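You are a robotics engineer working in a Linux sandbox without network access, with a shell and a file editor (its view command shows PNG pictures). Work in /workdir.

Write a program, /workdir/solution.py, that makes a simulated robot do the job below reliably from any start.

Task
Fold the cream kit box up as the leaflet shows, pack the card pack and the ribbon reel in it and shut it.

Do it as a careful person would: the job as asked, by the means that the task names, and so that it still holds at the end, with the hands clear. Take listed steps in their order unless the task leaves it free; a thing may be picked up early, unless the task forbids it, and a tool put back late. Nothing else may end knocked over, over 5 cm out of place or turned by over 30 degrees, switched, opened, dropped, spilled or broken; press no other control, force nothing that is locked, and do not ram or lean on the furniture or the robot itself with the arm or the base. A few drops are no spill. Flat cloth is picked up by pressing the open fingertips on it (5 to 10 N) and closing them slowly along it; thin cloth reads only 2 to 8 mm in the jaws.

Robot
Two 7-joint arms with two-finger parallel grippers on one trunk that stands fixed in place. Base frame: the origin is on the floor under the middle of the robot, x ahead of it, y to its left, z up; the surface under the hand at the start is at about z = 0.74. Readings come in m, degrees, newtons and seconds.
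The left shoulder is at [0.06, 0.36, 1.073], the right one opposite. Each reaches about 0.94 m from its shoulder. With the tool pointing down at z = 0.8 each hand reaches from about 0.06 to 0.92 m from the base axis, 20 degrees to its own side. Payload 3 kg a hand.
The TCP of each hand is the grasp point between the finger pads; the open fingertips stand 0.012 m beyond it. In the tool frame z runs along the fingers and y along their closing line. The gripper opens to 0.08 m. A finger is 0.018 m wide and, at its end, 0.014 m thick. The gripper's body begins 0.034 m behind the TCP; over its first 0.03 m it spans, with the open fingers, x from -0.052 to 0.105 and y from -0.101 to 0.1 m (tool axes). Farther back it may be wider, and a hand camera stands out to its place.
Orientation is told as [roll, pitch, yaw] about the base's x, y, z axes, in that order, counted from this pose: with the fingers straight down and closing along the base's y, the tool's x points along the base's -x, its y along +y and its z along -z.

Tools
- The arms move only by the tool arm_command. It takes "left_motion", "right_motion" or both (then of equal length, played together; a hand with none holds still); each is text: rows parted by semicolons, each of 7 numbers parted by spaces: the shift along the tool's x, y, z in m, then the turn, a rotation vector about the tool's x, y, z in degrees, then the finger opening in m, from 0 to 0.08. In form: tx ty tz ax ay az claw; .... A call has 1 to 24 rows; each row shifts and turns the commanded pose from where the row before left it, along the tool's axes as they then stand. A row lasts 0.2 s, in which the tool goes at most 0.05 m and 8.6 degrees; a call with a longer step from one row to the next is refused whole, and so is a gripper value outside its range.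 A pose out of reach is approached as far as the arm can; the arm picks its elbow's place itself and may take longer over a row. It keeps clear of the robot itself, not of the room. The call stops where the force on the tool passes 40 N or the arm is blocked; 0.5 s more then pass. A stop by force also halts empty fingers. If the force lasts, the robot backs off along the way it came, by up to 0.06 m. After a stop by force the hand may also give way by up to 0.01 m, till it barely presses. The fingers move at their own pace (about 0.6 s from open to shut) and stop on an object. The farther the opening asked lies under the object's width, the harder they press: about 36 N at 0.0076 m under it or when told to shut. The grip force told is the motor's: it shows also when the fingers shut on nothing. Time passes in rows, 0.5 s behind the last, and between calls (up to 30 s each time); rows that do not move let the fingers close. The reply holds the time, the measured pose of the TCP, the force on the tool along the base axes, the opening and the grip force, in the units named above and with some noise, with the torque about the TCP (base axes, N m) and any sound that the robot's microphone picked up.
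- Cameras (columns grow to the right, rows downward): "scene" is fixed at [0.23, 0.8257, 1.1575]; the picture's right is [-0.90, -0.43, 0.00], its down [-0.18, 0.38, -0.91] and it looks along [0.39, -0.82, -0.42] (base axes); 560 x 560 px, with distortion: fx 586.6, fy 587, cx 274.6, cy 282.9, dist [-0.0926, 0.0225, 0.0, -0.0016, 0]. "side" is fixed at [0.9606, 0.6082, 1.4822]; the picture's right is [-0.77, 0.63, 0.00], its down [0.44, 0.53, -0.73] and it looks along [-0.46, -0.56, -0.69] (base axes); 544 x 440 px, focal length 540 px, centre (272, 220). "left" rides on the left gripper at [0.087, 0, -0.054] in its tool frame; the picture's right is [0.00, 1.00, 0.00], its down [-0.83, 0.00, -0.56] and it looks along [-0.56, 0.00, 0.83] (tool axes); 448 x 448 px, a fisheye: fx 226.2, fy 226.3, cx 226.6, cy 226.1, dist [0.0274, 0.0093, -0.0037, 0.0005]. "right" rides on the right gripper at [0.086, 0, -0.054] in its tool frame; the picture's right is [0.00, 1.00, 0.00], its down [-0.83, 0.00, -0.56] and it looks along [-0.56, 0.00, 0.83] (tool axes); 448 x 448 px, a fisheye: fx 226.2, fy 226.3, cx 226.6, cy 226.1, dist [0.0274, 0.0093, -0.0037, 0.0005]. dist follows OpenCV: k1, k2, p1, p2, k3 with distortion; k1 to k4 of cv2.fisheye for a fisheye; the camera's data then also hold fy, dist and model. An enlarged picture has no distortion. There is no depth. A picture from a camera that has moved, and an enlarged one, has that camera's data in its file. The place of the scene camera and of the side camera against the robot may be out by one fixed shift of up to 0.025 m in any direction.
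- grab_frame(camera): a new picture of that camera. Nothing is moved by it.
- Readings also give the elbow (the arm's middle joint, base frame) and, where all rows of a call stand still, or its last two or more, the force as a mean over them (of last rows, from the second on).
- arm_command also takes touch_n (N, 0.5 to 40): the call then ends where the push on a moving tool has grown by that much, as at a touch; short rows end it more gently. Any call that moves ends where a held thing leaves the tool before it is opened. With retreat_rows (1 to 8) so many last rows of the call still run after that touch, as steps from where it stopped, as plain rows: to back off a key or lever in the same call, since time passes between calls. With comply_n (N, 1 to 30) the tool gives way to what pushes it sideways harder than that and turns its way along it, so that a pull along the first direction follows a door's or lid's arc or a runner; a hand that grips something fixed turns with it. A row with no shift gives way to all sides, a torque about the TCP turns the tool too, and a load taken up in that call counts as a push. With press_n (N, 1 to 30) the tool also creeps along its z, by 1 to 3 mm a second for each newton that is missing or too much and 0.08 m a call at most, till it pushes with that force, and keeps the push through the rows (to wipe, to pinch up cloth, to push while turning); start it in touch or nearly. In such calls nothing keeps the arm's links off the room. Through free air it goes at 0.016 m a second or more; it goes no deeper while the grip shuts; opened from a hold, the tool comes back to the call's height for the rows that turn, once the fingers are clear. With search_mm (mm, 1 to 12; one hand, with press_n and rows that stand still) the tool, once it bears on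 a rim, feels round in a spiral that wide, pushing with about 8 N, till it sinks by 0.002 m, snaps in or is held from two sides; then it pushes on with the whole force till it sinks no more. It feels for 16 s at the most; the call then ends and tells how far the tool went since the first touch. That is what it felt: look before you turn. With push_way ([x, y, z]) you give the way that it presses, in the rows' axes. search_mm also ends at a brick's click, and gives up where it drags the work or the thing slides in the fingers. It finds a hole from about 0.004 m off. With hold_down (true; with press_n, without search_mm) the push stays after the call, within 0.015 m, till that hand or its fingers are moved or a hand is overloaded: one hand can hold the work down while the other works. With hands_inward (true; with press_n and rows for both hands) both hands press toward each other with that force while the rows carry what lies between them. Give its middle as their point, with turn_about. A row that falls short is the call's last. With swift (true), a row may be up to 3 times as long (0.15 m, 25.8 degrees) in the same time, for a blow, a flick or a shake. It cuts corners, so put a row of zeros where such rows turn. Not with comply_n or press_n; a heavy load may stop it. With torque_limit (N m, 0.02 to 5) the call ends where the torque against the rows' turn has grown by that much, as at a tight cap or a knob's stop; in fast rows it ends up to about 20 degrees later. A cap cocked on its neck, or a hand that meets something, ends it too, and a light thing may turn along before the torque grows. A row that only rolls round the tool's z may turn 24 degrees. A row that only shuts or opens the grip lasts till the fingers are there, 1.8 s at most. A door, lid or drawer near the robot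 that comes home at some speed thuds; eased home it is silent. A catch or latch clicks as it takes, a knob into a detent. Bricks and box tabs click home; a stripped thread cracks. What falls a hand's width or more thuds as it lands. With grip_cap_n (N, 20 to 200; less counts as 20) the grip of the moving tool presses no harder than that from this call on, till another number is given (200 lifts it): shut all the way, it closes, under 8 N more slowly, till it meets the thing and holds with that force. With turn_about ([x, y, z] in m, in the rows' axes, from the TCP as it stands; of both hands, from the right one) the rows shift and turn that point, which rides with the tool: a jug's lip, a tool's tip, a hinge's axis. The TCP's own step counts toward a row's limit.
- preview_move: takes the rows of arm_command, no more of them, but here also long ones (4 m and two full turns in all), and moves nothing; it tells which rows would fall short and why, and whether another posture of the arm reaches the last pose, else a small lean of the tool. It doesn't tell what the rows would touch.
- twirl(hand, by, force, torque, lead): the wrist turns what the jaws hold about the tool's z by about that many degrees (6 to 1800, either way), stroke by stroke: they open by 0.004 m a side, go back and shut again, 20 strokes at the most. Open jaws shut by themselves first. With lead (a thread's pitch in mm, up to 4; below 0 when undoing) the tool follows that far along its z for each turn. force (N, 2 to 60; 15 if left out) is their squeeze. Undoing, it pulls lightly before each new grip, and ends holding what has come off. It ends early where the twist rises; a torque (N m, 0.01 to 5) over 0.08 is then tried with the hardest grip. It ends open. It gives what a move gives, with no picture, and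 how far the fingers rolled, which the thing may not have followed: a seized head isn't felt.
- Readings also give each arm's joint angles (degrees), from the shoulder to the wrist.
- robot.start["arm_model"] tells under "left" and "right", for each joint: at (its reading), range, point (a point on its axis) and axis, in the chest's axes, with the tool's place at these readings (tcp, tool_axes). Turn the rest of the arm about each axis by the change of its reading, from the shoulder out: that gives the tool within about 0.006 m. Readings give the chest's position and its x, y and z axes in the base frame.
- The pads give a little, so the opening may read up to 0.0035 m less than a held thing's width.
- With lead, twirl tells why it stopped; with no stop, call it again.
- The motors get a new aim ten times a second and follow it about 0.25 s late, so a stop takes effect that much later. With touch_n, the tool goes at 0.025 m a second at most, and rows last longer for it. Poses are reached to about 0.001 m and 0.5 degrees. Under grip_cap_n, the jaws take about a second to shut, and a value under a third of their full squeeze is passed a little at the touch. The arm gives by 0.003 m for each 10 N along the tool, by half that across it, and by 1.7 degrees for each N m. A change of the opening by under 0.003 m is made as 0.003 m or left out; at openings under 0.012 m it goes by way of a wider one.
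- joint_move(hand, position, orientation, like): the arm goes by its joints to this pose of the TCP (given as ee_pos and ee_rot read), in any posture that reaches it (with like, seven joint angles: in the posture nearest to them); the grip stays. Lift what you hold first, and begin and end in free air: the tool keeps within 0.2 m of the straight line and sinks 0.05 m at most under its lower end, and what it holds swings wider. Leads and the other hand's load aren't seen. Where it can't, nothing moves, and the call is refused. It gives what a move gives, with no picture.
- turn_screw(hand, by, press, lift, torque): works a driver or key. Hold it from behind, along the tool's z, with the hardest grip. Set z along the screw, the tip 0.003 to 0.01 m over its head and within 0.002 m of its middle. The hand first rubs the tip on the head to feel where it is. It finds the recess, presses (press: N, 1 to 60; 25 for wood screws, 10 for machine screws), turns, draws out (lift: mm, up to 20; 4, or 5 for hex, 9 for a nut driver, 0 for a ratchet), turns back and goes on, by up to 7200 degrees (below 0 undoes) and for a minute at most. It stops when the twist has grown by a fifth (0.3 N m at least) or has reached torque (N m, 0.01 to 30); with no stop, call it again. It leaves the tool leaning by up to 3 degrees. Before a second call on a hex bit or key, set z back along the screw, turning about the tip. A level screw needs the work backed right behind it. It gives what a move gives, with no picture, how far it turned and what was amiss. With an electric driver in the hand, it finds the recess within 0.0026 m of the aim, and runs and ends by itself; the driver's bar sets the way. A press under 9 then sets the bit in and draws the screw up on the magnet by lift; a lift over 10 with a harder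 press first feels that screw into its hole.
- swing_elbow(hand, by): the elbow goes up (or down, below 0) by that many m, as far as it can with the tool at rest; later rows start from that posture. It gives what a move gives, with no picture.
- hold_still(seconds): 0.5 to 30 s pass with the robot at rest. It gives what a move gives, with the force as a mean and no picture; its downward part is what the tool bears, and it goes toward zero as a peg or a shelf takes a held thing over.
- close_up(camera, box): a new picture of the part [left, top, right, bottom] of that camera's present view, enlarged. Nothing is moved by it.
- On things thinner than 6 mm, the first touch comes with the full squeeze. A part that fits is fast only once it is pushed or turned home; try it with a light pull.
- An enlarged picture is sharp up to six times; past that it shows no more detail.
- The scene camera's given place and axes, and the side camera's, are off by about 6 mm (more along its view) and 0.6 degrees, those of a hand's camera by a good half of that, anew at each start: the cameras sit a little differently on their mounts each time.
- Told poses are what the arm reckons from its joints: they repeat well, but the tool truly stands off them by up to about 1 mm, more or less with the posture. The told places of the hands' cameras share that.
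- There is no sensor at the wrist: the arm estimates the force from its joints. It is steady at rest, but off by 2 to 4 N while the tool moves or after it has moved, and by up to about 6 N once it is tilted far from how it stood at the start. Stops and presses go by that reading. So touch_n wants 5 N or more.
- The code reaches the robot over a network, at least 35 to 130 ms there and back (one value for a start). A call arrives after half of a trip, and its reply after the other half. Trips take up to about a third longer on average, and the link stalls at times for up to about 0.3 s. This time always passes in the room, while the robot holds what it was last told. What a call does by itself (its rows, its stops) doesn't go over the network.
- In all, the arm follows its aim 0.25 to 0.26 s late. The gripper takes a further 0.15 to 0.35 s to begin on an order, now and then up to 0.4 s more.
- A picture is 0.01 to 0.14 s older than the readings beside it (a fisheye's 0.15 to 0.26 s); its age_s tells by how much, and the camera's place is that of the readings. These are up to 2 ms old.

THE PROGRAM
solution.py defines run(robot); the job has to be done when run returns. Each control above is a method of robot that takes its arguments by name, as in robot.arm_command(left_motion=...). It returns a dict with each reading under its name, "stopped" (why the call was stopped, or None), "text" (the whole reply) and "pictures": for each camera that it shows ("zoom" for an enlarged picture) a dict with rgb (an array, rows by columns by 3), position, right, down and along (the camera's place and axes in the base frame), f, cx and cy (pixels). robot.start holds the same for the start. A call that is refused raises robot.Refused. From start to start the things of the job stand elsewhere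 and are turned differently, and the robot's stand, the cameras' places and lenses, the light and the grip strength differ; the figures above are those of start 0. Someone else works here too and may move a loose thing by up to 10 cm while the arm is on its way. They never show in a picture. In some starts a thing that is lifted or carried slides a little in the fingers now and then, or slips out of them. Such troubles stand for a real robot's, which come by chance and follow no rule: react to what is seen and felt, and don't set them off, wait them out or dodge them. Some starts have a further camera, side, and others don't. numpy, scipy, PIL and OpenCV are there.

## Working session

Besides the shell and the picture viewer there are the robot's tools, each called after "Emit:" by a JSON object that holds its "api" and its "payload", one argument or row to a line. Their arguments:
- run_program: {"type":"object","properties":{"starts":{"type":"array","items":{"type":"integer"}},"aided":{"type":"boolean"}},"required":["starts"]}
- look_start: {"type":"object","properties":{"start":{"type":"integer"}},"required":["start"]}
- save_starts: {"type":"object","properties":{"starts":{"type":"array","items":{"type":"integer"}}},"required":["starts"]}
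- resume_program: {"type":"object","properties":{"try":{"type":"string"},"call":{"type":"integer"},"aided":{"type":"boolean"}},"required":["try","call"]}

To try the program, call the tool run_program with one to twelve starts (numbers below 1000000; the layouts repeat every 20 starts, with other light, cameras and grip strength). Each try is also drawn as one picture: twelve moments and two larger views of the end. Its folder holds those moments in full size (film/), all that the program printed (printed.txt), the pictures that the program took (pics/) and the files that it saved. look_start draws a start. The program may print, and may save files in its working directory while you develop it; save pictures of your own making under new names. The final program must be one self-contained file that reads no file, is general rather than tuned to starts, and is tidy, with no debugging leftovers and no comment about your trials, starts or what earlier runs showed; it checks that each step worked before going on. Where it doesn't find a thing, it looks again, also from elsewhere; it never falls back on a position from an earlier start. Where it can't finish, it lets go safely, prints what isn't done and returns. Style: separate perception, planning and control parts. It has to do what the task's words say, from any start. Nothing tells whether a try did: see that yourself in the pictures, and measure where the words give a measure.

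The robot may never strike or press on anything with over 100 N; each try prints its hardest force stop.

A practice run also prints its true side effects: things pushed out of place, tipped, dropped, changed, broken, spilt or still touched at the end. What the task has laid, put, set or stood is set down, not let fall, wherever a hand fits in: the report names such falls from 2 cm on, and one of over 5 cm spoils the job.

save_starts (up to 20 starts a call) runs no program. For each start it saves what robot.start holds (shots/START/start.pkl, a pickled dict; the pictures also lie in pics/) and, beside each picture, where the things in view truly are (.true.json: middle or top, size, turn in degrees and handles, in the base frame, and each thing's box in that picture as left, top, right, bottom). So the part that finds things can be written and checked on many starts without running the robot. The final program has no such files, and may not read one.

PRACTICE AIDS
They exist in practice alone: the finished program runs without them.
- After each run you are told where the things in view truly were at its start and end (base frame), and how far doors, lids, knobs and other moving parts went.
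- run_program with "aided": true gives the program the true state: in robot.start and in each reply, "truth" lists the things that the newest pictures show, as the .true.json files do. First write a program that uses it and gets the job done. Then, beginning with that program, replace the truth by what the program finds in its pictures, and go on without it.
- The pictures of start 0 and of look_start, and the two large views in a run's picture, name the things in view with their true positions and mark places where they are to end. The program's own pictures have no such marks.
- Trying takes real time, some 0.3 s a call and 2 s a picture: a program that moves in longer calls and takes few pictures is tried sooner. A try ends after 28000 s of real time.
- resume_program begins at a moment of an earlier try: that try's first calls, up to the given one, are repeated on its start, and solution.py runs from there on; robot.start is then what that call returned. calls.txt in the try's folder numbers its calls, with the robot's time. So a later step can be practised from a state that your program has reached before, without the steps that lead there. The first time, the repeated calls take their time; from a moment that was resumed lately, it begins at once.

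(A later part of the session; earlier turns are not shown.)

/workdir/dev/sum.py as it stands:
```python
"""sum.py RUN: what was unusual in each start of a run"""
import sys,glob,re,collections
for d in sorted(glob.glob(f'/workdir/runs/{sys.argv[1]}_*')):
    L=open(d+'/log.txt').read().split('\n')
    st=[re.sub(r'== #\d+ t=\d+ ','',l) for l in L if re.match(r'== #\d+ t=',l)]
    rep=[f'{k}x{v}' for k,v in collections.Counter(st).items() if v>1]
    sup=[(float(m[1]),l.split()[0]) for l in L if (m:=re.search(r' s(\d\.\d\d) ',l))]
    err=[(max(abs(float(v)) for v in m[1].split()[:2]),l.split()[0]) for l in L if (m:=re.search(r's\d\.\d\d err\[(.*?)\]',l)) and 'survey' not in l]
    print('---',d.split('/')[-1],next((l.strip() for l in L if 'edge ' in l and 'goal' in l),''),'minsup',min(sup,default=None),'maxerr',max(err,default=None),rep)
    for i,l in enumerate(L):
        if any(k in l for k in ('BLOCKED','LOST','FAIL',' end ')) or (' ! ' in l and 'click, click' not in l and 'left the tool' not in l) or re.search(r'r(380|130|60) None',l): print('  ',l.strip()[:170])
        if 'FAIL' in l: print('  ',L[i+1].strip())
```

```bash
cd /workdir; python dev/sum.py 095 | cut -c1-220
```

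```text
--- 095_start10 edge 227.0 goal [475. 110.   0.] minsup (0.61, '#344') maxerr (3.4, '#487') []
   == #506 end (481.9,110.4,0.1) FW=90 WT=78 IW=101 BW=90 L=92 F=88 ns=89 nfe=90 nbe=90 nw=88 fs=89 ffe=90 fbe=90 fw=89
--- 095_start12 edge 374.0 goal [485.  90.   0.] minsup (0.69, '#219') maxerr (2.6, '#180') ['roll the front wall in and lock its tabsx5']
   BLOCKED #257 the inner wall does not give way ['lock_front_wall:1537', 'pinch_walls:1503']
   BLOCKED #291 the inner wall does not give way ['lock_front_wall:1537', 'pinch_walls:1503']
   BLOCKED #327 the inner wall does not give way ['lock_front_wall:1537', 'pinch_walls:1503']
   BLOCKED #364 the inner wall does not give way ['lock_front_wall:1537', 'pinch_walls:1503']
   BLOCKED #401 the inner wall does not give way ['lock_front_wall:1537', 'pinch_walls:1503']
   FAIL #415 Unfinished('it did not work in 5 attempts') ['carry_out:1732']
   (484.6,96.5,0.3) FW=52 WT=57 IW=37 ns=87 nfe=86 nbe=86 fs=86 ffe=85 fbe=84
--- 095_start14 edge 278.0 goal [480.  90.   0.] minsup (0.7, '#403') maxerr (3.3, '#72') ['slide the blank within easy reachx2']
   #1 ! head pan, tilt: [-13.1, 50.6]
   #4 ! head pan, tilt: [-13.1, 50.6]
   #7 ! head pan, tilt: [-13.1, 50.6]
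   #10 ! head pan, tilt: [-13.1, 50.6]
   #11 ! head pan, tilt: [-13.1, 50.6]
   #12 ! head pan, tilt: [-13.1, 50.6]
   #13 ! head pan, tilt: [-13.1, 50.6]
   #16 ! head pan, tilt: [-13.1, 50.6]
   #17 ! head pan, tilt: [-13.1, 50.6]
   #20 ! head pan, tilt: [-13.1, 50.6]
   #22 ! head pan, tilt: [-13.1, 50.6]
   #23 ! head pan, tilt: [-13.1, 50.6]
   #24 ! head pan, tilt: [-13.1, 50.6]
   #25 ! head pan, tilt: [-13.1, 50.6]
   #26 ! head pan, tilt: [-13.1, 50.6]
   #27 ! head pan, tilt: [-13.1, 50.6]
   #28 ! head pan, tilt: [-13.1, 50.6]
   #29 ! head pan, tilt: [-13.1, 50.6]
   #30 ! head pan, tilt: [-13.1, 50.6]
   #31 ! head pan, tilt: [-13.1, 50.6]
   #32 ! head pan, tilt: [-13.1, 50.6]
   #33 ! head pan, tilt: [-13.1, 50.6]
   #34 ! head pan, tilt: [-13.1, 50.6]
   #37 ! head pan, tilt: [-13.1, 50.6]
   #38 ! head pan, tilt: [-13.1, 50.6]
   #41 ! head pan, tilt: [-13.1, 50.6]
   #43 ! head pan, tilt: [-13.1, 50.6]
   #44 ! head pan, tilt: [-13.1, 50.6]
   #45 ! head pan, tilt: [-13.1, 50.6]
   #46 ! head pan, tilt: [-13.1, 50.6]
   #47 ! head pan, tilt: [-13.1, 50.6]
   #50 ! head pan, tilt: [-13.1, 50.6]
   #51 ! head pan, tilt: [-13.1, 50.6]
   #52 ! head pan, tilt: [-13.1, 50.6]
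   #54 ! head pan, tilt: [-13.1, 50.6]
   #55 ! head pan, tilt: [-13.1, 50.6]
   #56 ! head pan, tilt: [-13.1, 50.6]
   #57 ! head pan, tilt: [-13.1, 50.6]
   #60 ! head pan, tilt: [-13.1, 50.6]
   #61 ! head pan, tilt: [-13.1, 50.6]
   #62 ! head pan, tilt: [-13.1, 50.6]
   #63 ! head pan, tilt: [-13.1, 50.6]
   #64 ! head pan, tilt: [-13.1, 50.6]
   #65 ! head pan, tilt: [-13.1, 50.6]
   #66 ! head pan, tilt: [-13.1, 50.6]
   #67 ! head pan, tilt: [-13.1, 50.6]
   #68 ! head pan, tilt: [-13.1, 50.6]
   #69 ! head pan, tilt: [-13.1, 50.6]
   #70 ! head pan, tilt: [-13.1, 50.6]
   #73 ! head pan, tilt: [-13.1, 50.6]
   #74 ! head pan, tilt: [-13.1, 50.6]
   #75 ! head pan, tilt: [-13.1, 50.6]
   #78 ! head pan, tilt: [-13.1, 50.6]
   #79 ! head pan, tilt: [-13.1, 50.6]
   #80 ! head pan, tilt: [-13.1, 50.6]
   #81 ! head pan, tilt: [-13.1, 50.6]
   #82 ! head pan, tilt: [-13.1, 50.6]
   #83 ! head pan, tilt: [-13.1, 50.6]
   #84 ! head pan, tilt: [-13.1, 50.6]
   #85 ! head pan, tilt: [-13.1, 50.6]
   #86 ! head pan, tilt: [-13.1, 50.6]
   #87 ! head pan, tilt: [-13.1, 50.6]
   #88 ! head pan, tilt: [-13.1, 50.6]
   #89 ! head pan, tilt: [-13.1, 50.6]
   #90 ! head pan, tilt: [-13.1, 50.6]
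   #91 ! head pan, tilt: [-13.1, 50.6]
   #92 ! head pan, tilt: [-13.1, 50.6]
   #93 ! head pan, tilt: [-13.1, 50.6]
   #94 ! head pan, tilt: [-13.1, 50.6]
   #95 ! head pan, tilt: [-13.1, 50.6]
   #98 ! head pan, tilt: [-13.1, 50.6]
   #99 ! head pan, tilt: [-13.1, 50.6]
   #100 ! head pan, tilt: [-13.1, 50.6]
   #101 ! head pan, tilt: [-13.1, 50.6]
   #102 ! head pan, tilt: [-13.1, 50.6]
   #103 ! head pan, tilt: [-13.1, 50.6]
   #104 ! head pan, tilt: [-13.1, 50.6]
   #105 ! head pan, tilt: [-13.1, 50.6]
   #106 ! head pan, tilt: [-13.1, 50.6]
   #107 ! head pan, tilt: [-13.1, 50.6]
   #108 ! head pan, tilt: [-13.1, 50.6]
   #109 ! head pan, tilt: [-13.1, 50.6]
   #110 ! head pan, tilt: [-13.1, 50.6]
   #111 ! head pan, tilt: [-13.1, 50.6]
   #112 ! head pan, tilt: [-13.1, 50.6]
   #113 ! head pan, tilt: [-13.1, 50.6]
   #114 ! head pan, tilt: [-13.1, 50.6]
   #115 ! head pan, tilt: [-13.1, 50.6]
   #116 ! head pan, tilt: [-13.1, 50.6]
   #117 ! head pan, tilt: [-13.1, 50.6]
   #120 ! head pan, tilt: [-13.1, 50.6]
   #121 ! head pan, tilt: [-13.1, 50.6]
   #123 ! head pan, tilt: [-13.1, 50.6]
   #124 ! head pan, tilt: [-13.1, 50.6]
   #125 ! head pan, tilt: [-13.1, 50.6]
   #126 ! head pan, tilt: [-13.1, 50.6]
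   #129 ! head pan, tilt: [-13.1, 50.6]
   #130 ! head pan, tilt: [-13.1, 50.6]
   #131 ! head pan, tilt: [-13.1, 50.6]
   #132 ! head pan, tilt: [-13.1, 50.6]
   #133 ! head pan, tilt: [-13.1, 50.6]
   #134 ! head pan, tilt: [-13.1, 50.6]
   #137 ! head pan, tilt: [-13.1, 50.6]
   #138 ! head pan, tilt: [-13.1, 50.6]
   #139 ! head pan, tilt: [-13.1, 50.6]
   #140 ! head pan, tilt: [-13.1, 50.6]
   #141 ! head pan, tilt: [-13.1, 50.6]
   #142 ! head pan, tilt: [-13.1, 50.6]
   #143 ! head pan, tilt: [-13.1, 50.6]
   #144 ! head pan, tilt: [-13.1, 50.6]
   #145 ! head pan, tilt: [-13.1, 50.6]
   #146 ! head pan, tilt: [-13.1, 50.6]
   #147 ! head pan, tilt: [-13.1, 50.6]
   #148 ! head pan, tilt: [-13.1, 50.6]
   #149 ! head pan, tilt: [-13.1, 50.6]
   #150 ! head pan, tilt: [-13.1, 50.6]
   #151 ! head pan, tilt: [-13.1, 50.6]
   #154 ! head pan, tilt: [-13.1, 50.6]
   #155 ! head pan, tilt: [-13.1, 50.6]
   #157 ! head pan, tilt: [-13.1, 50.6]
   #158 ! head pan, tilt: [-13.1, 50.6]
   #159 ! head pan, tilt: [-13.1, 50.6]
   #162 ! head pan, tilt: [-13.1, 50.6]
   #163 ! head pan, tilt: [-13.1, 50.6]
   #164 ! head pan, tilt: [-13.1, 50.6]
   #165 ! head pan, tilt: [-13.1, 50.6]
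   #166 ! head pan, tilt: [-13.1, 50.6]
   #167 ! head pan, tilt: [-13.1, 50.6]
   #168 ! head pan, tilt: [-13.1, 50.6]
   #169 ! head pan, tilt: [-13.1, 50.6]
   #170 ! head pan, tilt: [-13.1, 50.6]
   #171 ! head pan, tilt: [-13.1, 50.6]
   #172 ! head pan, tilt: [-13.1, 50.6]
   #173 ! head pan, tilt: [-13.1, 50.6]
   #174 ! head pan, tilt: [-13.1, 50.6]
   #175 ! head pan, tilt: [-13.1, 50.6]
   #176 ! head pan, tilt: [-13.1, 50.6]
   #177 ! head pan, tilt: [-13.1, 50.6]
   #178 ! head pan, tilt: [-13.1, 50.6]
   #179 ! head pan, tilt: [-13.1, 50.6]
   #180 ! head pan, tilt: [-13.1, 50.6]
   #181 ! head pan, tilt: [-13.1, 50.6]
   #182 ! head pan, tilt: [-13.1, 50.6]
   #185 ! head pan, tilt: [-13.1, 50.6]
   #187 ! head pan, tilt: [-13.1, 50.6]
   #188 ! head pan, tilt: [-13.1, 50.6]
   #189 ! head pan, tilt: [-13.1, 50.6]
   #192 ! head pan, tilt: [-13.1, 50.6]
   #193 ! head pan, tilt: [-13.1, 50.6]
   #194 ! head pan, tilt: [-13.1, 50.6]
   #195 ! head pan, tilt: [-13.1, 50.6]
   #196 ! head pan, tilt: [-13.1, 50.6]
   #197 ! head pan, tilt: [-13.1, 50.6]
   #198 ! head pan, tilt: [-13.1, 50.6]
   #199 ! head pan, tilt: [-13.1, 50.6]
   #200 ! head pan, tilt: [-13.1, 50.6]
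   #201 ! head pan, tilt: [-13.1, 50.6]
   #202 ! head pan, tilt: [-13.1, 50.6]
   #203 ! head pan, tilt: [-13.1, 50.6]
   #204 ! head pan, tilt: [-13.1, 50.6]
   #205 ! head pan, tilt: [-13.1, 50.6]
   #206 ! head pan, tilt: [-13.1, 50.6]
   #207 ! head pan, tilt: [-13.1, 50.6]
   #208 ! head pan, tilt: [-13.1, 50.6]
   #209 ! head pan, tilt: [-13.1, 50.6]
   #210 ! head pan, tilt: [-13.1, 50.6]
   #211 ! head pan, tilt: [-13.1, 50.6]
   #212 ! head pan, tilt: [-13.1, 50.6]
   #213 ! head pan, tilt: [-13.1, 50.6]
   #214 ! head pan, tilt: [-13.1, 50.6]
   #215 ! head pan, tilt: [-13.1, 50.6]
   #216 ! head pan, tilt: [-13.1, 50.6]
   #217 ! head pan, tilt: [-13.1, 50.6]
   #218 ! head pan, tilt: [-13.1, 50.6]
   #221 ! head pan, tilt: [-13.1, 50.6]
   #222 ! head pan, tilt: [-13.1, 50.6]
   #223 ! head pan, tilt: [-13.1, 50.6]
   #225 ! head pan, tilt: [-13.1, 50.6]
   #226 ! head pan, tilt: [-13.1, 50.6]
   #227 ! head pan, tilt: [-13.1, 50.6]
   #230 ! head pan, tilt: [-13.1, 50.6]
   #231 ! head pan, tilt: [-13.1, 50.6]
   #232 ! head pan, tilt: [-13.1, 50.6]
   #233 ! head pan, tilt: [-13.1, 50.6]
   #234 ! head pan, tilt: [-13.1, 50.6]
   #235 ! head pan, tilt: [-13.1, 50.6]
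   #236 ! head pan, tilt: [-13.1, 50.6]
   #237 ! head pan, tilt: [-13.1, 50.6]
   #238 ! head pan, tilt: [-13.1, 50.6]
   #239 ! head pan, tilt: [-13.1, 50.6]
   #240 ! head pan, tilt: [-13.1, 50.6]
   #243 ! head pan, tilt: [-13.1, 50.6]
   #244 ! head pan, tilt: [-13.1, 50.6]
   #245 ! head pan, tilt: [-13.1, 50.6]
   #246 ! head pan, tilt: [-13.1, 50.6]
   #248 ! head pan, tilt: [-13.1, 50.6]
   #249 ! head pan, tilt: [-13.1, 50.6]
   #250 ! head pan, tilt: [-13.1, 50.6]
   #253 ! head pan, tilt: [-13.1, 50.6]
   #254 ! head pan, tilt: [-13.1, 50.6]
   #255 ! head pan, tilt: [-13.1, 50.6]
   #256 ! head pan, tilt: [-13.1, 50.6]
   #257 ! head pan, tilt: [-13.1, 50.6]
   #258 ! head pan, tilt: [-13.1, 50.6]
   #259 ! head pan, tilt: [-13.1, 50.6]
   #260 ! head pan, tilt: [-13.1, 50.6]
   #261 ! head pan, tilt: [-13.1, 50.6]
   #262 ! head pan, tilt: [-13.1, 50.6]
   #263 ! head pan, tilt: [-13.1, 50.6]
   #264 ! head pan, tilt: [-13.1, 50.6]
   #265 ! head pan, tilt: [-13.1, 50.6]
   #266 ! head pan, tilt: [-13.1, 50.6]
   #267 ! head pan, tilt: [-13.1, 50.6]
   #268 ! head pan, tilt: [-13.1, 50.6]
   #269 ! head pan, tilt: [-13.1, 50.6]
   #270 ! head pan, tilt: [-13.1, 50.6]
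   #271 ! head pan, tilt: [-13.1, 50.6]
   #272 ! head pan, tilt: [-13.1, 50.6]
   #273 ! head pan, tilt: [-13.1, 50.6]
   #274 ! head pan, tilt: [-13.1, 50.6]
   #275 ! head pan, tilt: [-13.1, 50.6]
   #276 ! head pan, tilt: [-13.1, 50.6]
   #277 ! head pan, tilt: [-13.1, 50.6]
   #278 ! head pan, tilt: [-13.1, 50.6]
   #279 ! head pan, tilt: [-13.1, 50.6]
   #280 ! head pan, tilt: [-13.1, 50.6]
   #281 ! head pan, tilt: [-13.1, 50.6]
   #282 ! head pan, tilt: [-13.1, 50.6]
   #283 ! head pan, tilt: [-13.1, 50.6]
   #284 ! head pan, tilt: [-13.1, 50.6]
   #286 ! head pan, tilt: [-13.1, 50.6]
   #287 ! head pan, tilt: [-13.1, 50.6]
   #288 ! head pan, tilt: [-13.1, 50.6]
   #289 ! head pan, tilt: [-13.1, 50.6]
   #290 ! head pan, tilt: [-13.1, 50.6]
   #291 ! head pan, tilt: [-13.1, 50.6]
   #292 ! head pan, tilt: [-13.1, 50.6]
   #293 ! head pan, tilt: [-13.1, 50.6]
   #294 ! head pan, tilt: [-13.1, 50.6]
   #295 ! head pan, tilt: [-13.1, 50.6]
   #296 ! head pan, tilt: [-13.1, 50.6]
   #297 ! head pan, tilt: [-13.1, 50.6]
   #300 ! head pan, tilt: [-13.1, 50.6]
   #301 ! head pan, tilt: [-13.1, 50.6]
   #302 ! head pan, tilt: [-13.1, 50.6]
   #303 ! head pan, tilt: [-13.1, 50.6]
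   #304 ! head pan, tilt: [-13.1, 50.6]
   #306 ! head pan, tilt: [-13.1, 50.6]
   #307 ! head pan, tilt: [-13.1, 50.6]
   #308 ! head pan, tilt: [-13.1, 50.6]
   #309 ! head pan, tilt: [-13.1, 50.6]
   #312 ! head pan, tilt: [-13.1, 50.6]
   #313 ! head pan, tilt: [-13.1, 50.6]
   #314 ! head pan, tilt: [-13.1, 50.6]
   #315 ! head pan, tilt: [-13.1, 50.6]
   #316 ! head pan, tilt: [-13.1, 50.6]
   #317 ! head pan, tilt: [-13.1, 50.6]
   #318 ! head pan, tilt: [-13.1, 50.6]
   #319 ! head pan, tilt: [-13.1, 50.6]
   #320 ! head pan, tilt: [-13.1, 50.6]
   #321 ! head pan, tilt: [-13.1, 50.6]
   #322 ! head pan, tilt: [-13.1, 50.6]
   #323 ! head pan, tilt: [-13.1, 50.6]
   #324 ! head pan, tilt: [-13.1, 50.6]
   #327 ! head pan, tilt: [-13.1, 50.6]
   #328 ! head pan, tilt: [-13.1, 50.6]
   #329 ! head pan, tilt: [-13.1, 50.6]
   #330 ! head pan, tilt: [-13.1, 50.6]
   #331 ! head pan, tilt: [-13.1, 50.6]
   #332 ! head pan, tilt: [-13.1, 50.6]
   #333 ! head pan, tilt: [-13.1, 50.6]
   #334 ! head pan, tilt: [-13.1, 50.6]
   #335 ! head pan, tilt: [-13.1, 50.6]
   #336 ! head pan, tilt: [-13.1, 50.6]
   #337 ! head pan, tilt: [-13.1, 50.6]
   #340 ! head pan, tilt: [-13.1, 50.6]
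   #341 ! head pan, tilt: [-13.1, 50.6]
   #343 ! head pan, tilt: [-13.1, 50.6]
   #344 ! head pan, tilt: [-13.1, 50.6]
   #345 ! head pan, tilt: [-13.1, 50.6]
   #346 ! head pan, tilt: [-13.1, 50.6]
   #347 ! head pan, tilt: [-13.1, 50.6]
   #348 ! head pan, tilt: [-13.1, 50.6]
   #349 ! head pan, tilt: [-13.1, 50.6]
   #350 ! head pan, tilt: [-13.1, 50.6]
   #351 ! head pan, tilt: [-13.1, 50.6]
   #354 ! head pan, tilt: [-13.1, 50.6]
   #355 ! head pan, tilt: [-13.1, 50.6]
   #356 ! head pan, tilt: [-13.1, 50.6]
   #357 ! head pan, tilt: [-13.1, 50.6]
   #358 ! head pan, tilt: [-13.1, 50.6]
   #359 ! head pan, tilt: [-13.1, 50.6]
   #360 ! head pan, tilt: [-13.1, 50.6]
   #361 ! head pan, tilt: [-13.1, 50.6]
   #362 ! head pan, tilt: [-13.1, 50.6]
   #363 ! head pan, tilt: [-13.1, 50.6]
   #366 ! head pan, tilt: [-13.1, 50.6]
   #367 ! head pan, tilt: [-13.1, 50.6]
   #368 ! head pan, tilt: [-13.1, 50.6]
   #369 ! head pan, tilt: [-13.1, 50.6]
   #370 ! head pan, tilt: [-13.1, 50.6]
   #371 ! head pan, tilt: [-13.1, 50.6]
   #372 ! head pan, tilt: [-13.1, 50.6]
   #373 ! head pan, tilt: [-13.1, 50.6]
   #374 ! head pan, tilt: [-13.1, 50.6]
   #375 ! head pan, tilt: [-13.1, 50.6]
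   #376 ! head pan, tilt: [-13.1, 50.6]
   #377 ! head pan, tilt: [-13.1, 50.6]
   #380 ! head pan, tilt: [-13.1, 50.6]
   #381 ! head pan, tilt: [-13.1, 50.6]
   #382 ! head pan, tilt: [-13.1, 50.6]
   #384 ! head pan, tilt: [-13.1, 50.6]
   #385 ! head pan, tilt: [-13.1, 50.6]
   #386 ! head pan, tilt: [-13.1, 50.6]
   #387 ! head pan, tilt: [-13.1, 50.6]
   #390 ! head pan, tilt: [-13.1, 50.6]
   #391 ! head pan, tilt: [-13.1, 50.6]
   #392 ! head pan, tilt: [-13.1, 50.6]
   #393 ! head pan, tilt: [-13.1, 50.6]
   #394 ! head pan, tilt: [-13.1, 50.6]
   #395 ! head pan, tilt: [-13.1, 50.6]
   #396 ! head pan, tilt: [-13.1, 50.6]
   #397 ! head pan, tilt: [-13.1, 50.6]
   #398 ! head pan, tilt: [-13.1, 50.6]
   #399 ! head pan, tilt: [-13.1, 50.6]
   #400 ! head pan, tilt: [-13.1, 50.6]
   #401 ! head pan, tilt: [-13.1, 50.6]
   #404 ! head pan, tilt: [-13.1, 50.6]
   #405 ! head pan, tilt: [-13.1, 50.6]
   #406 ! head pan, tilt: [-13.1, 50.6]
   #407 ! head pan, tilt: [-13.1, 50.6]
   #408 ! head pan, tilt: [-13.1, 50.6]
   #409 ! head pan, tilt: [-13.1, 50.6]
   #410 ! head pan, tilt: [-13.1, 50.6]
   #411 ! head pan, tilt: [-13.1, 50.6]
   #412 ! head pan, tilt: [-13.1, 50.6]
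   #413 ! head pan, tilt: [-13.1, 50.6]
   #416 ! head pan, tilt: [-13.1, 50.6]
   #417 ! head pan, tilt: [-13.1, 50.6]
   #418 ! head pan, tilt: [-13.1, 50.6]
   #419 ! head pan, tilt: [-13.1, 50.6]
   #422 ! head pan, tilt: [-13.1, 50.6]
   #423 ! head pan, tilt: [-13.1, 50.6]
   #426 ! head pan, tilt: [-13.1, 50.6]
   #428 ! head pan, tilt: [-13.1, 50.6]
   #429 ! head pan, tilt: [-13.1, 50.6]
   #430 ! head pan, tilt: [-13.1, 50.6]
   #431 ! head pan, tilt: [-13.1, 50.6]
   #432 ! head pan, tilt: [-13.1, 50.6]
   #433 ! head pan, tilt: [-13.1, 50.6]
   #434 ! head pan, tilt: [-13.1, 50.6]
   #435 ! head pan, tilt: [-13.1, 50.6]
   #436 ! head pan, tilt: [-13.1, 50.6]
   #437 ! head pan, tilt: [-13.1, 50.6]
   #438 ! head pan, tilt: [-13.1, 50.6]
   #439 ! head pan, tilt: [-13.1, 50.6]
   #440 ! head pan, tilt: [-13.1, 50.6]
   #441 ! head pan, tilt: [-13.1, 50.6]
   #442 ! head pan, tilt: [-13.1, 50.6]
   #443 ! head pan, tilt: [-13.1, 50.6]
   #444 ! head pan, tilt: [-13.1, 50.6]
   #447 ! head pan, tilt: [-13.1, 50.6]
   #449 ! head pan, tilt: [-13.1, 50.6]
   #450 ! head pan, tilt: [-13.1, 50.6]
   #452 ! head pan, tilt: [-13.1, 50.6]
   #454 ! head pan, tilt: [-13.1, 50.6]
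   #455 ! head pan, tilt: [-13.1, 50.6]
   #456 ! head pan, tilt: [-13.1, 50.6]
   #458 ! head pan, tilt: [-13.1, 50.6]
   #460 ! head pan, tilt: [-13.1, 50.6]
   #461 ! head pan, tilt: [-13.1, 50.6]
   #462 ! head pan, tilt: [-13.1, 50.6]
   #463 ! head pan, tilt: [-13.1, 50.6]
   #464 ! head pan, tilt: [-13.1, 50.6]
   #465 ! head pan, tilt: [-13.1, 50.6]
   #468 ! head pan, tilt: [-13.1, 50.6]
   #469 ribb r380 None None
   #470 ! head pan, tilt: [-13.1, 50.6]
   #472 ! head pan, tilt: [-13.1, 50.6]
   #473 ! head pan, tilt: [-13.1, 50.6]
   #475 ! head pan, tilt: [-13.1, 50.6]
   #477 ! head pan, tilt: [-13.1, 50.6]
   #478 ! head pan, tilt: [-13.1, 50.6]
   #479 ! head pan, tilt: [-13.1, 50.6]
   #481 ! head pan, tilt: [-13.1, 50.6]
   #483 ! head pan, tilt: [-13.1, 50.6]
   #484 ! head pan, tilt: [-13.1, 50.6]
   #485 ! head pan, tilt: [-13.1, 50.6]
   #486 ! head pan, tilt: [-13.1, 50.6]
   #487 ! head pan, tilt: [-13.1, 50.6]
   #490 ! head pan, tilt: [-13.1, 50.6]
   #491 ! head pan, tilt: [-13.1, 50.6]
   #492 ! head pan, tilt: [-13.1, 50.6]
   #493 ! head pan, tilt: [-13.1, 50.6]
   #495 ! head pan, tilt: [-13.1, 50.6]
   #496 ! head pan, tilt: [-13.1, 50.6]
   #497 ! head pan, tilt: [-13.1, 50.6]
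   #500 ! head pan, tilt: [-13.1, 50.6]
   #501 ! head pan, tilt: [-13.1, 50.6]
   #502 ! head pan, tilt: [-13.1, 50.6]
   #503 ! head pan, tilt: [-13.1, 50.6]
   #504 ! head pan, tilt: [-13.1, 50.6]
   #505 ! head pan, tilt: [-13.1, 50.6]
   #506 ! head pan, tilt: [-13.1, 50.6]
   #507 ! head pan, tilt: [-13.1, 50.6]
   #508 ! head pan, tilt: [-13.1, 50.6]
   #509 ! head pan, tilt: [-13.1, 50.6]
   #510 ! head pan, tilt: [-13.1, 50.6]
   #511 ! head pan, tilt: [-13.1, 50.6]
   #512 ! head pan, tilt: [-13.1, 50.6]
   #513 ! head pan, tilt: [-13.1, 50.6]
   #514 ! head pan, tilt: [-13.1, 50.6]
   #515 ! head pan, tilt: [-13.1, 50.6]
   #516 ! head pan, tilt: [-13.1, 50.6]
   == #518 end (494.4,85.7,1.1) FW=90 WT=79 IW=100 BW=89 L=91 F=89 ns=89 nfe=90 nbe=90 nw=89 fs=89 ffe=90 fbe=90 fw=88
--- 095_start16 edge 326.0 goal [485.  90.   0.] minsup (0.54, '#372') maxerr (2.9, '#410') ['slide the blank within easy reachx3']
   #475 ribb r380 None None
   == #525 end (499.4,86.1,0.6) FW=90 WT=79 IW=100 BW=90 L=91 F=89 ns=89 nfe=90 nbe=90 nw=88 fs=89 ffe=90 fbe=90 fw=88
--- 095_start18 edge 377.0 goal [485.  90.   0.] minsup (0.88, '#53') maxerr (2.4, '#69') ['slide the blank within easy reachx5']
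   BLOCKED #23 something is in the way ['slide_blank:1414']
   BLOCKED #39 something is in the way ['slide_blank:1414']
   BLOCKED #55 something is in the way ['slide_blank:1414']
   BLOCKED #71 something is in the way ['slide_blank:1414']
   BLOCKED #87 something is in the way ['slide_blank:1414']
   FAIL #97 Unfinished('it did not work in 5 attempts') ['carry_out:1732']
   (567.0,97.1,-27.3)
--- 095_start19 edge 377.0 goal [485.  90.   0.] minsup (0.68, '#316') maxerr (2.8, '#464') []
   #433 ribb r380 None None
   == #482 end (497.9,91.1,0.8) FW=90 WT=80 IW=99 BW=90 L=92 F=88 ns=89 nfe=90 nbe=90 nw=89 fs=89 ffe=90 fbe=90 fw=88
--- 095_start9 edge 428.0 goal [535.  90.   0.] minsup (0.57, '#71') maxerr (3.6, '#71') ['shut the lidx2']
   #490 ! stopped in row 13 (left hand): the force on the tool passed its limit at 45 N (the readings are from after the stop); the commanded pose is now the measured one
   BLOCKED #490 stopped in row 13 (left hand): the force on the tool passed  ['shut_lid:1673']
   == #523 end (546.4,100.2,0.6) FW=90 WT=78 IW=101 BW=88 L=94 F=86 ns=90 nfe=90 nbe=90 nw=88 fs=90 ffe=90 fbe=90 fw=88
```

```bash
cd /workdir; cat src/x_hook.py; cat dev/sum.py; wc -l src/*.py
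```

```text
# ---------------------------------------------------------------- practice hook
import json, pickle, traceback
np.set_printoptions(precision=1, suppress=True, linewidth=200)
def log(*a):
    with open('log.txt','a') as f: print(*a,file=f)
TRUE_NAMES={'front wall':'front wall','wall top':'wall top','inner wall':'inner wall','back wall':'back wall','lid':'lid','flap':'lid flap'}
for _s,_w in ((NEAR,'left'),(FAR,'right')):
    TRUE_NAMES.update({part('side',_s):_w+' side',part('front ear',_s):_w+' front ear',part('back ear',_s):_w+' back ear',part('wing',_s):_w+' lid wing'})
SHORT={n:''.join(w[0] for w in n.split()) for n in CREASES}; SHORT.update({'front wall':'FW','wall top':'WT','inner wall':'IW','back wall':'BW','lid':'L','flap':'F'})
class Rec:
    def __init__(s,robot,n=0):
        s.robot=robot; s.start=robot.start; s.n=n; s.T={}; s.calls=[]; s.note(robot.start); s.last=robot.start; s.Refused=robot.Refused
    def note(s,r):
        for t in r.get('truth',[]): s.T[t['name'].replace('cream kit box ','')]=dict(t,n=s.n)
    def __getattr__(s,name):
        def call(**kw):
            r=getattr(s.robot,name)(**kw); s.n+=1; s.note(r)
            if 'left_ee_pos' in r: s.last=r
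            s.calls.append((s.n,name,kw,{k:v for k,v in r.items() if k not in ('pictures','truth','text')},{k:t.get('now') for k,t in s.T.items() if 'now' in t and t['n']==s.n},s.T.get('cream kit box')))
            extra=[l for l in r.get('text','').split('\n') if l.strip() and not l.startswith(('t:','left_','right_','chest','left joints','right joints','stops so far'))]
            if extra and name not in ('grab_frame','close_up') and 'touch_n' not in kw: log(f'   #{s.n} !',' / '.join(extra)[-160:])
            return r
        return call
    def true_box(s,old=None,fresh=3):
        T=s.T
        if 'cream kit box' not in T: return None
        b=T['cream kit box']; ang={n:(T[t]['now'] if t in T else 0.0) for n,t in TRUE_NAMES.items()}
        box=Box(b['centre'][0]*1000,b['centre'][1]*1000,b['yaw'],ang)
        use=[n for n in ('front wall','back wall','lid','flap','near side','far side','wall top') if TRUE_NAMES[n] in T and T[TRUE_NAMES[n]]['n']==b['n']]
        F=box.frames(); A=np.array([box.origin]+[F[n][0]@(PANELS[n].hinge+MID*Z)+F[n][1] for n in use])[:,:2]
        B=np.array([b['centre']]+[T[TRUE_NAMES[n]]['pivot'] for n in use])[:,:2]*1000
        a,c=A-A.mean(0),B-B.mean(0); d=np.degrees(np.arctan2((a[:,0]*c[:,1]-a[:,1]*c[:,0]).sum(),(a*c).sum()+1e4))
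        o=B.mean(0)+turn(Z,d)[:2,:2]@(A[0]-A.mean(0))
        return Box(o[0],o[1],box.yaw+d,ang)
def brief(box,old=None):
    return f"({box.x:.1f},{box.y:.1f},{box.yaw:.1f}) "+' '.join(f'{SHORT[n]}={a:.0f}' for n,a in box.angles.items() if abs(a-(old.angles[n] if old else 0))>1.5)
def practise(robot,cls,first=None,last=None,n=0,prepare=None):
    global REC,P
    if 'arm_model' not in robot.start: robot.start['arm_model']=ARM_MODEL
    REC=Rec(robot,n); P=cls(REC)
    try:
        if prepare: prepare(P)
        else: P.survey(); P.park(); P.inspect({})
        stages=P.stages(); names=[s.what for s in stages]; i0=[i for i,s in enumerate(names) if first in s][0] if first else 0; i1=[i for i,s in enumerate(names) if last in s][0] if last else len(names)
        for st in stages[i0:i1+1]:
            def action(st=st):
                log(f'== #{REC.n} t={REC.last["t"]:.0f} {st.what}')
                try: st.action()
                except Blocked as e:
                    log(f'BLOCKED #{REC.n}',str(e)[:60],[f'{f.name}:{f.lineno}' for f in traceback.extract_tb(e.__traceback__)[1:] if f.name not in ('move','travel')]); raise
            P.carry_out(st._replace(action=action))
        log(f'== #{REC.n} end',brief(REC.true_box()) if REC.true_box() else '')
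    except Exception as e:
        log(f'FAIL #{REC.n}',repr(e)[:200],[f'{f.name}:{f.lineno}' for f in traceback.extract_tb(e.__traceback__)[1:]],'\n  ',brief(REC.true_box()) if REC.true_box() else '','\n  ',REC.last['left_joint angles'],REC.last['right_joint angles'],REC.last['left_ft_force'],REC.last['right_ft_force'])
        REC.grab_frame(camera='scene')
    pickle.dump(REC.calls,open('rec.pkl','wb'))
def from_truth(P):
    P.box=P.eyes.shoot('resume'); P.table=TrueTable(REC.T,P.box); P.goal=P.box.place
ARM_MODEL={'left': {'at': [17.8, 14.94, 4.77, 103.96, -1.48, 61.18, 23.02], 'range': [[-164.0, 164.0], [-99.0, 99.0], [-164.0, 164.0], [6.0, 174.0], [-164.0, 164.0], [-33.0, 179.0], [-209.0, 119.0]], 'point': [[0.06, 0.36, 0.0], [0.06, 0.36, 0.0], [0.1376, 0.3351, 0.3053], [0.2111, 0.3043, 0.2841], [0.5579, 0.1586, 0.171], [0.5579, 0.1586, 0.171], [0.6388, 0.1241, 0.064]], 'axis': [[0.0, 0.0, -1.0], [0.3057, 0.9521, 0.0], [-0.2455, 0.0788, -0.9662], [0.3812, 0.9242, -0.0215], [-0.8057, 0.3436, 0.4826], [0.3928, 0.9196, 0.0011], [0.0, -0.0012, 1.0]], 'slides': [False, False, False, False, False, False, False], 'tcp': [0.6388, 0.1243, -0.036], 'tool_axes': [[-1.0, 0.0019, 0.0], [0.0019, 1.0, 0.0012], [0.0, 0.0012, -1.0]]}, 'right': {'at': [2.01, -28.75, 4.63, 147.84, 2.53, 60.84, 4.8], 'range': [[-164.0, 164.0], [-99.0, 99.0], [-164.0, 164.0], [6.0, 174.0], [-164.0, 164.0], [-33.0, 179.0], [-209.0, 119.0]], 'point': [[0.06, -0.36, 0.0], [0.06, -0.36, 0.0], [-0.0919, -0.3653, 0.277], [-0.0201, -0.3562, 0.3166], [0.3538, -0.3209, 0.2016], [0.3538, -0.3209, 0.2016], [0.4415, -0.3135, 0.0946]], 'axis': [[0.0, 0.0, 1.0], [-0.0351, 0.9994, 0.0], [-0.4807, -0.0169, 0.8767], [-0.1057, 0.9936, -0.0388], [0.8703, 0.0736, -0.4869], [-0.0844, 0.9964, -0.0003], [0.0004, -0.0003, -1.0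]], 'slides': [False, False, False, False, False, False, False], 'tcp': [0.4416, -0.3135, -0.0054], 'tool_axes': [[-1.0, -0.0007, -0.0004], [-0.0007, 1.0, -0.0003], [0.0004, -0.0003, -1.0]]}}
"""sum.py RUN: what was unusual in each start of a run"""
import sys,glob,re,collections
for d in sorted(glob.glob(f'/workdir/runs/{sys.argv[1]}_*')):
    L=open(d+'/log.txt').read().split('\n')
    st=[re.sub(r'== #\d+ t=\d+ ','',l) for l in L if re.match(r'== #\d+ t=',l)]
    rep=[f'{k}x{v}' for k,v in collections.Counter(st).items() if v>1]
    sup=[(float(m[1]),l.split()[0]) for l in L if (m:=re.search(r' s(\d\.\d\d) ',l))]
    err=[(max(abs(float(v)) for v in m[1].split()[:2]),l.split()[0]) for l in L if (m:=re.search(r's\d\.\d\d err\[(.*?)\]',l)) and 'survey' not in l]
    print('---',d.split('/')[-1],next((l.strip() for l in L if 'edge ' in l and 'goal' in l),''),'minsup',min(sup,default=None),'maxerr',max(err,default=None),rep)
    for i,l in enumerate(L):
        if any(k in l for k in ('BLOCKED','LOST','FAIL',' end ')) or (' ! ' in l and 'click, click' not in l and 'left the tool' not in l) or re.search(r'r(380|130|60) None',l): print('  ',l.strip()[:170])
        if 'FAIL' in l: print('  ',L[i+1].strip())
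  175 src/a_geometry.py
  444 src/b_perception.py
  365 src/c_planning.py
  226 src/d_arms.py
  538 src/e_job.py
   60 src/x_hook.py
   34 src/y_see.py
   38 src/y_truth.py
 1880 total
```

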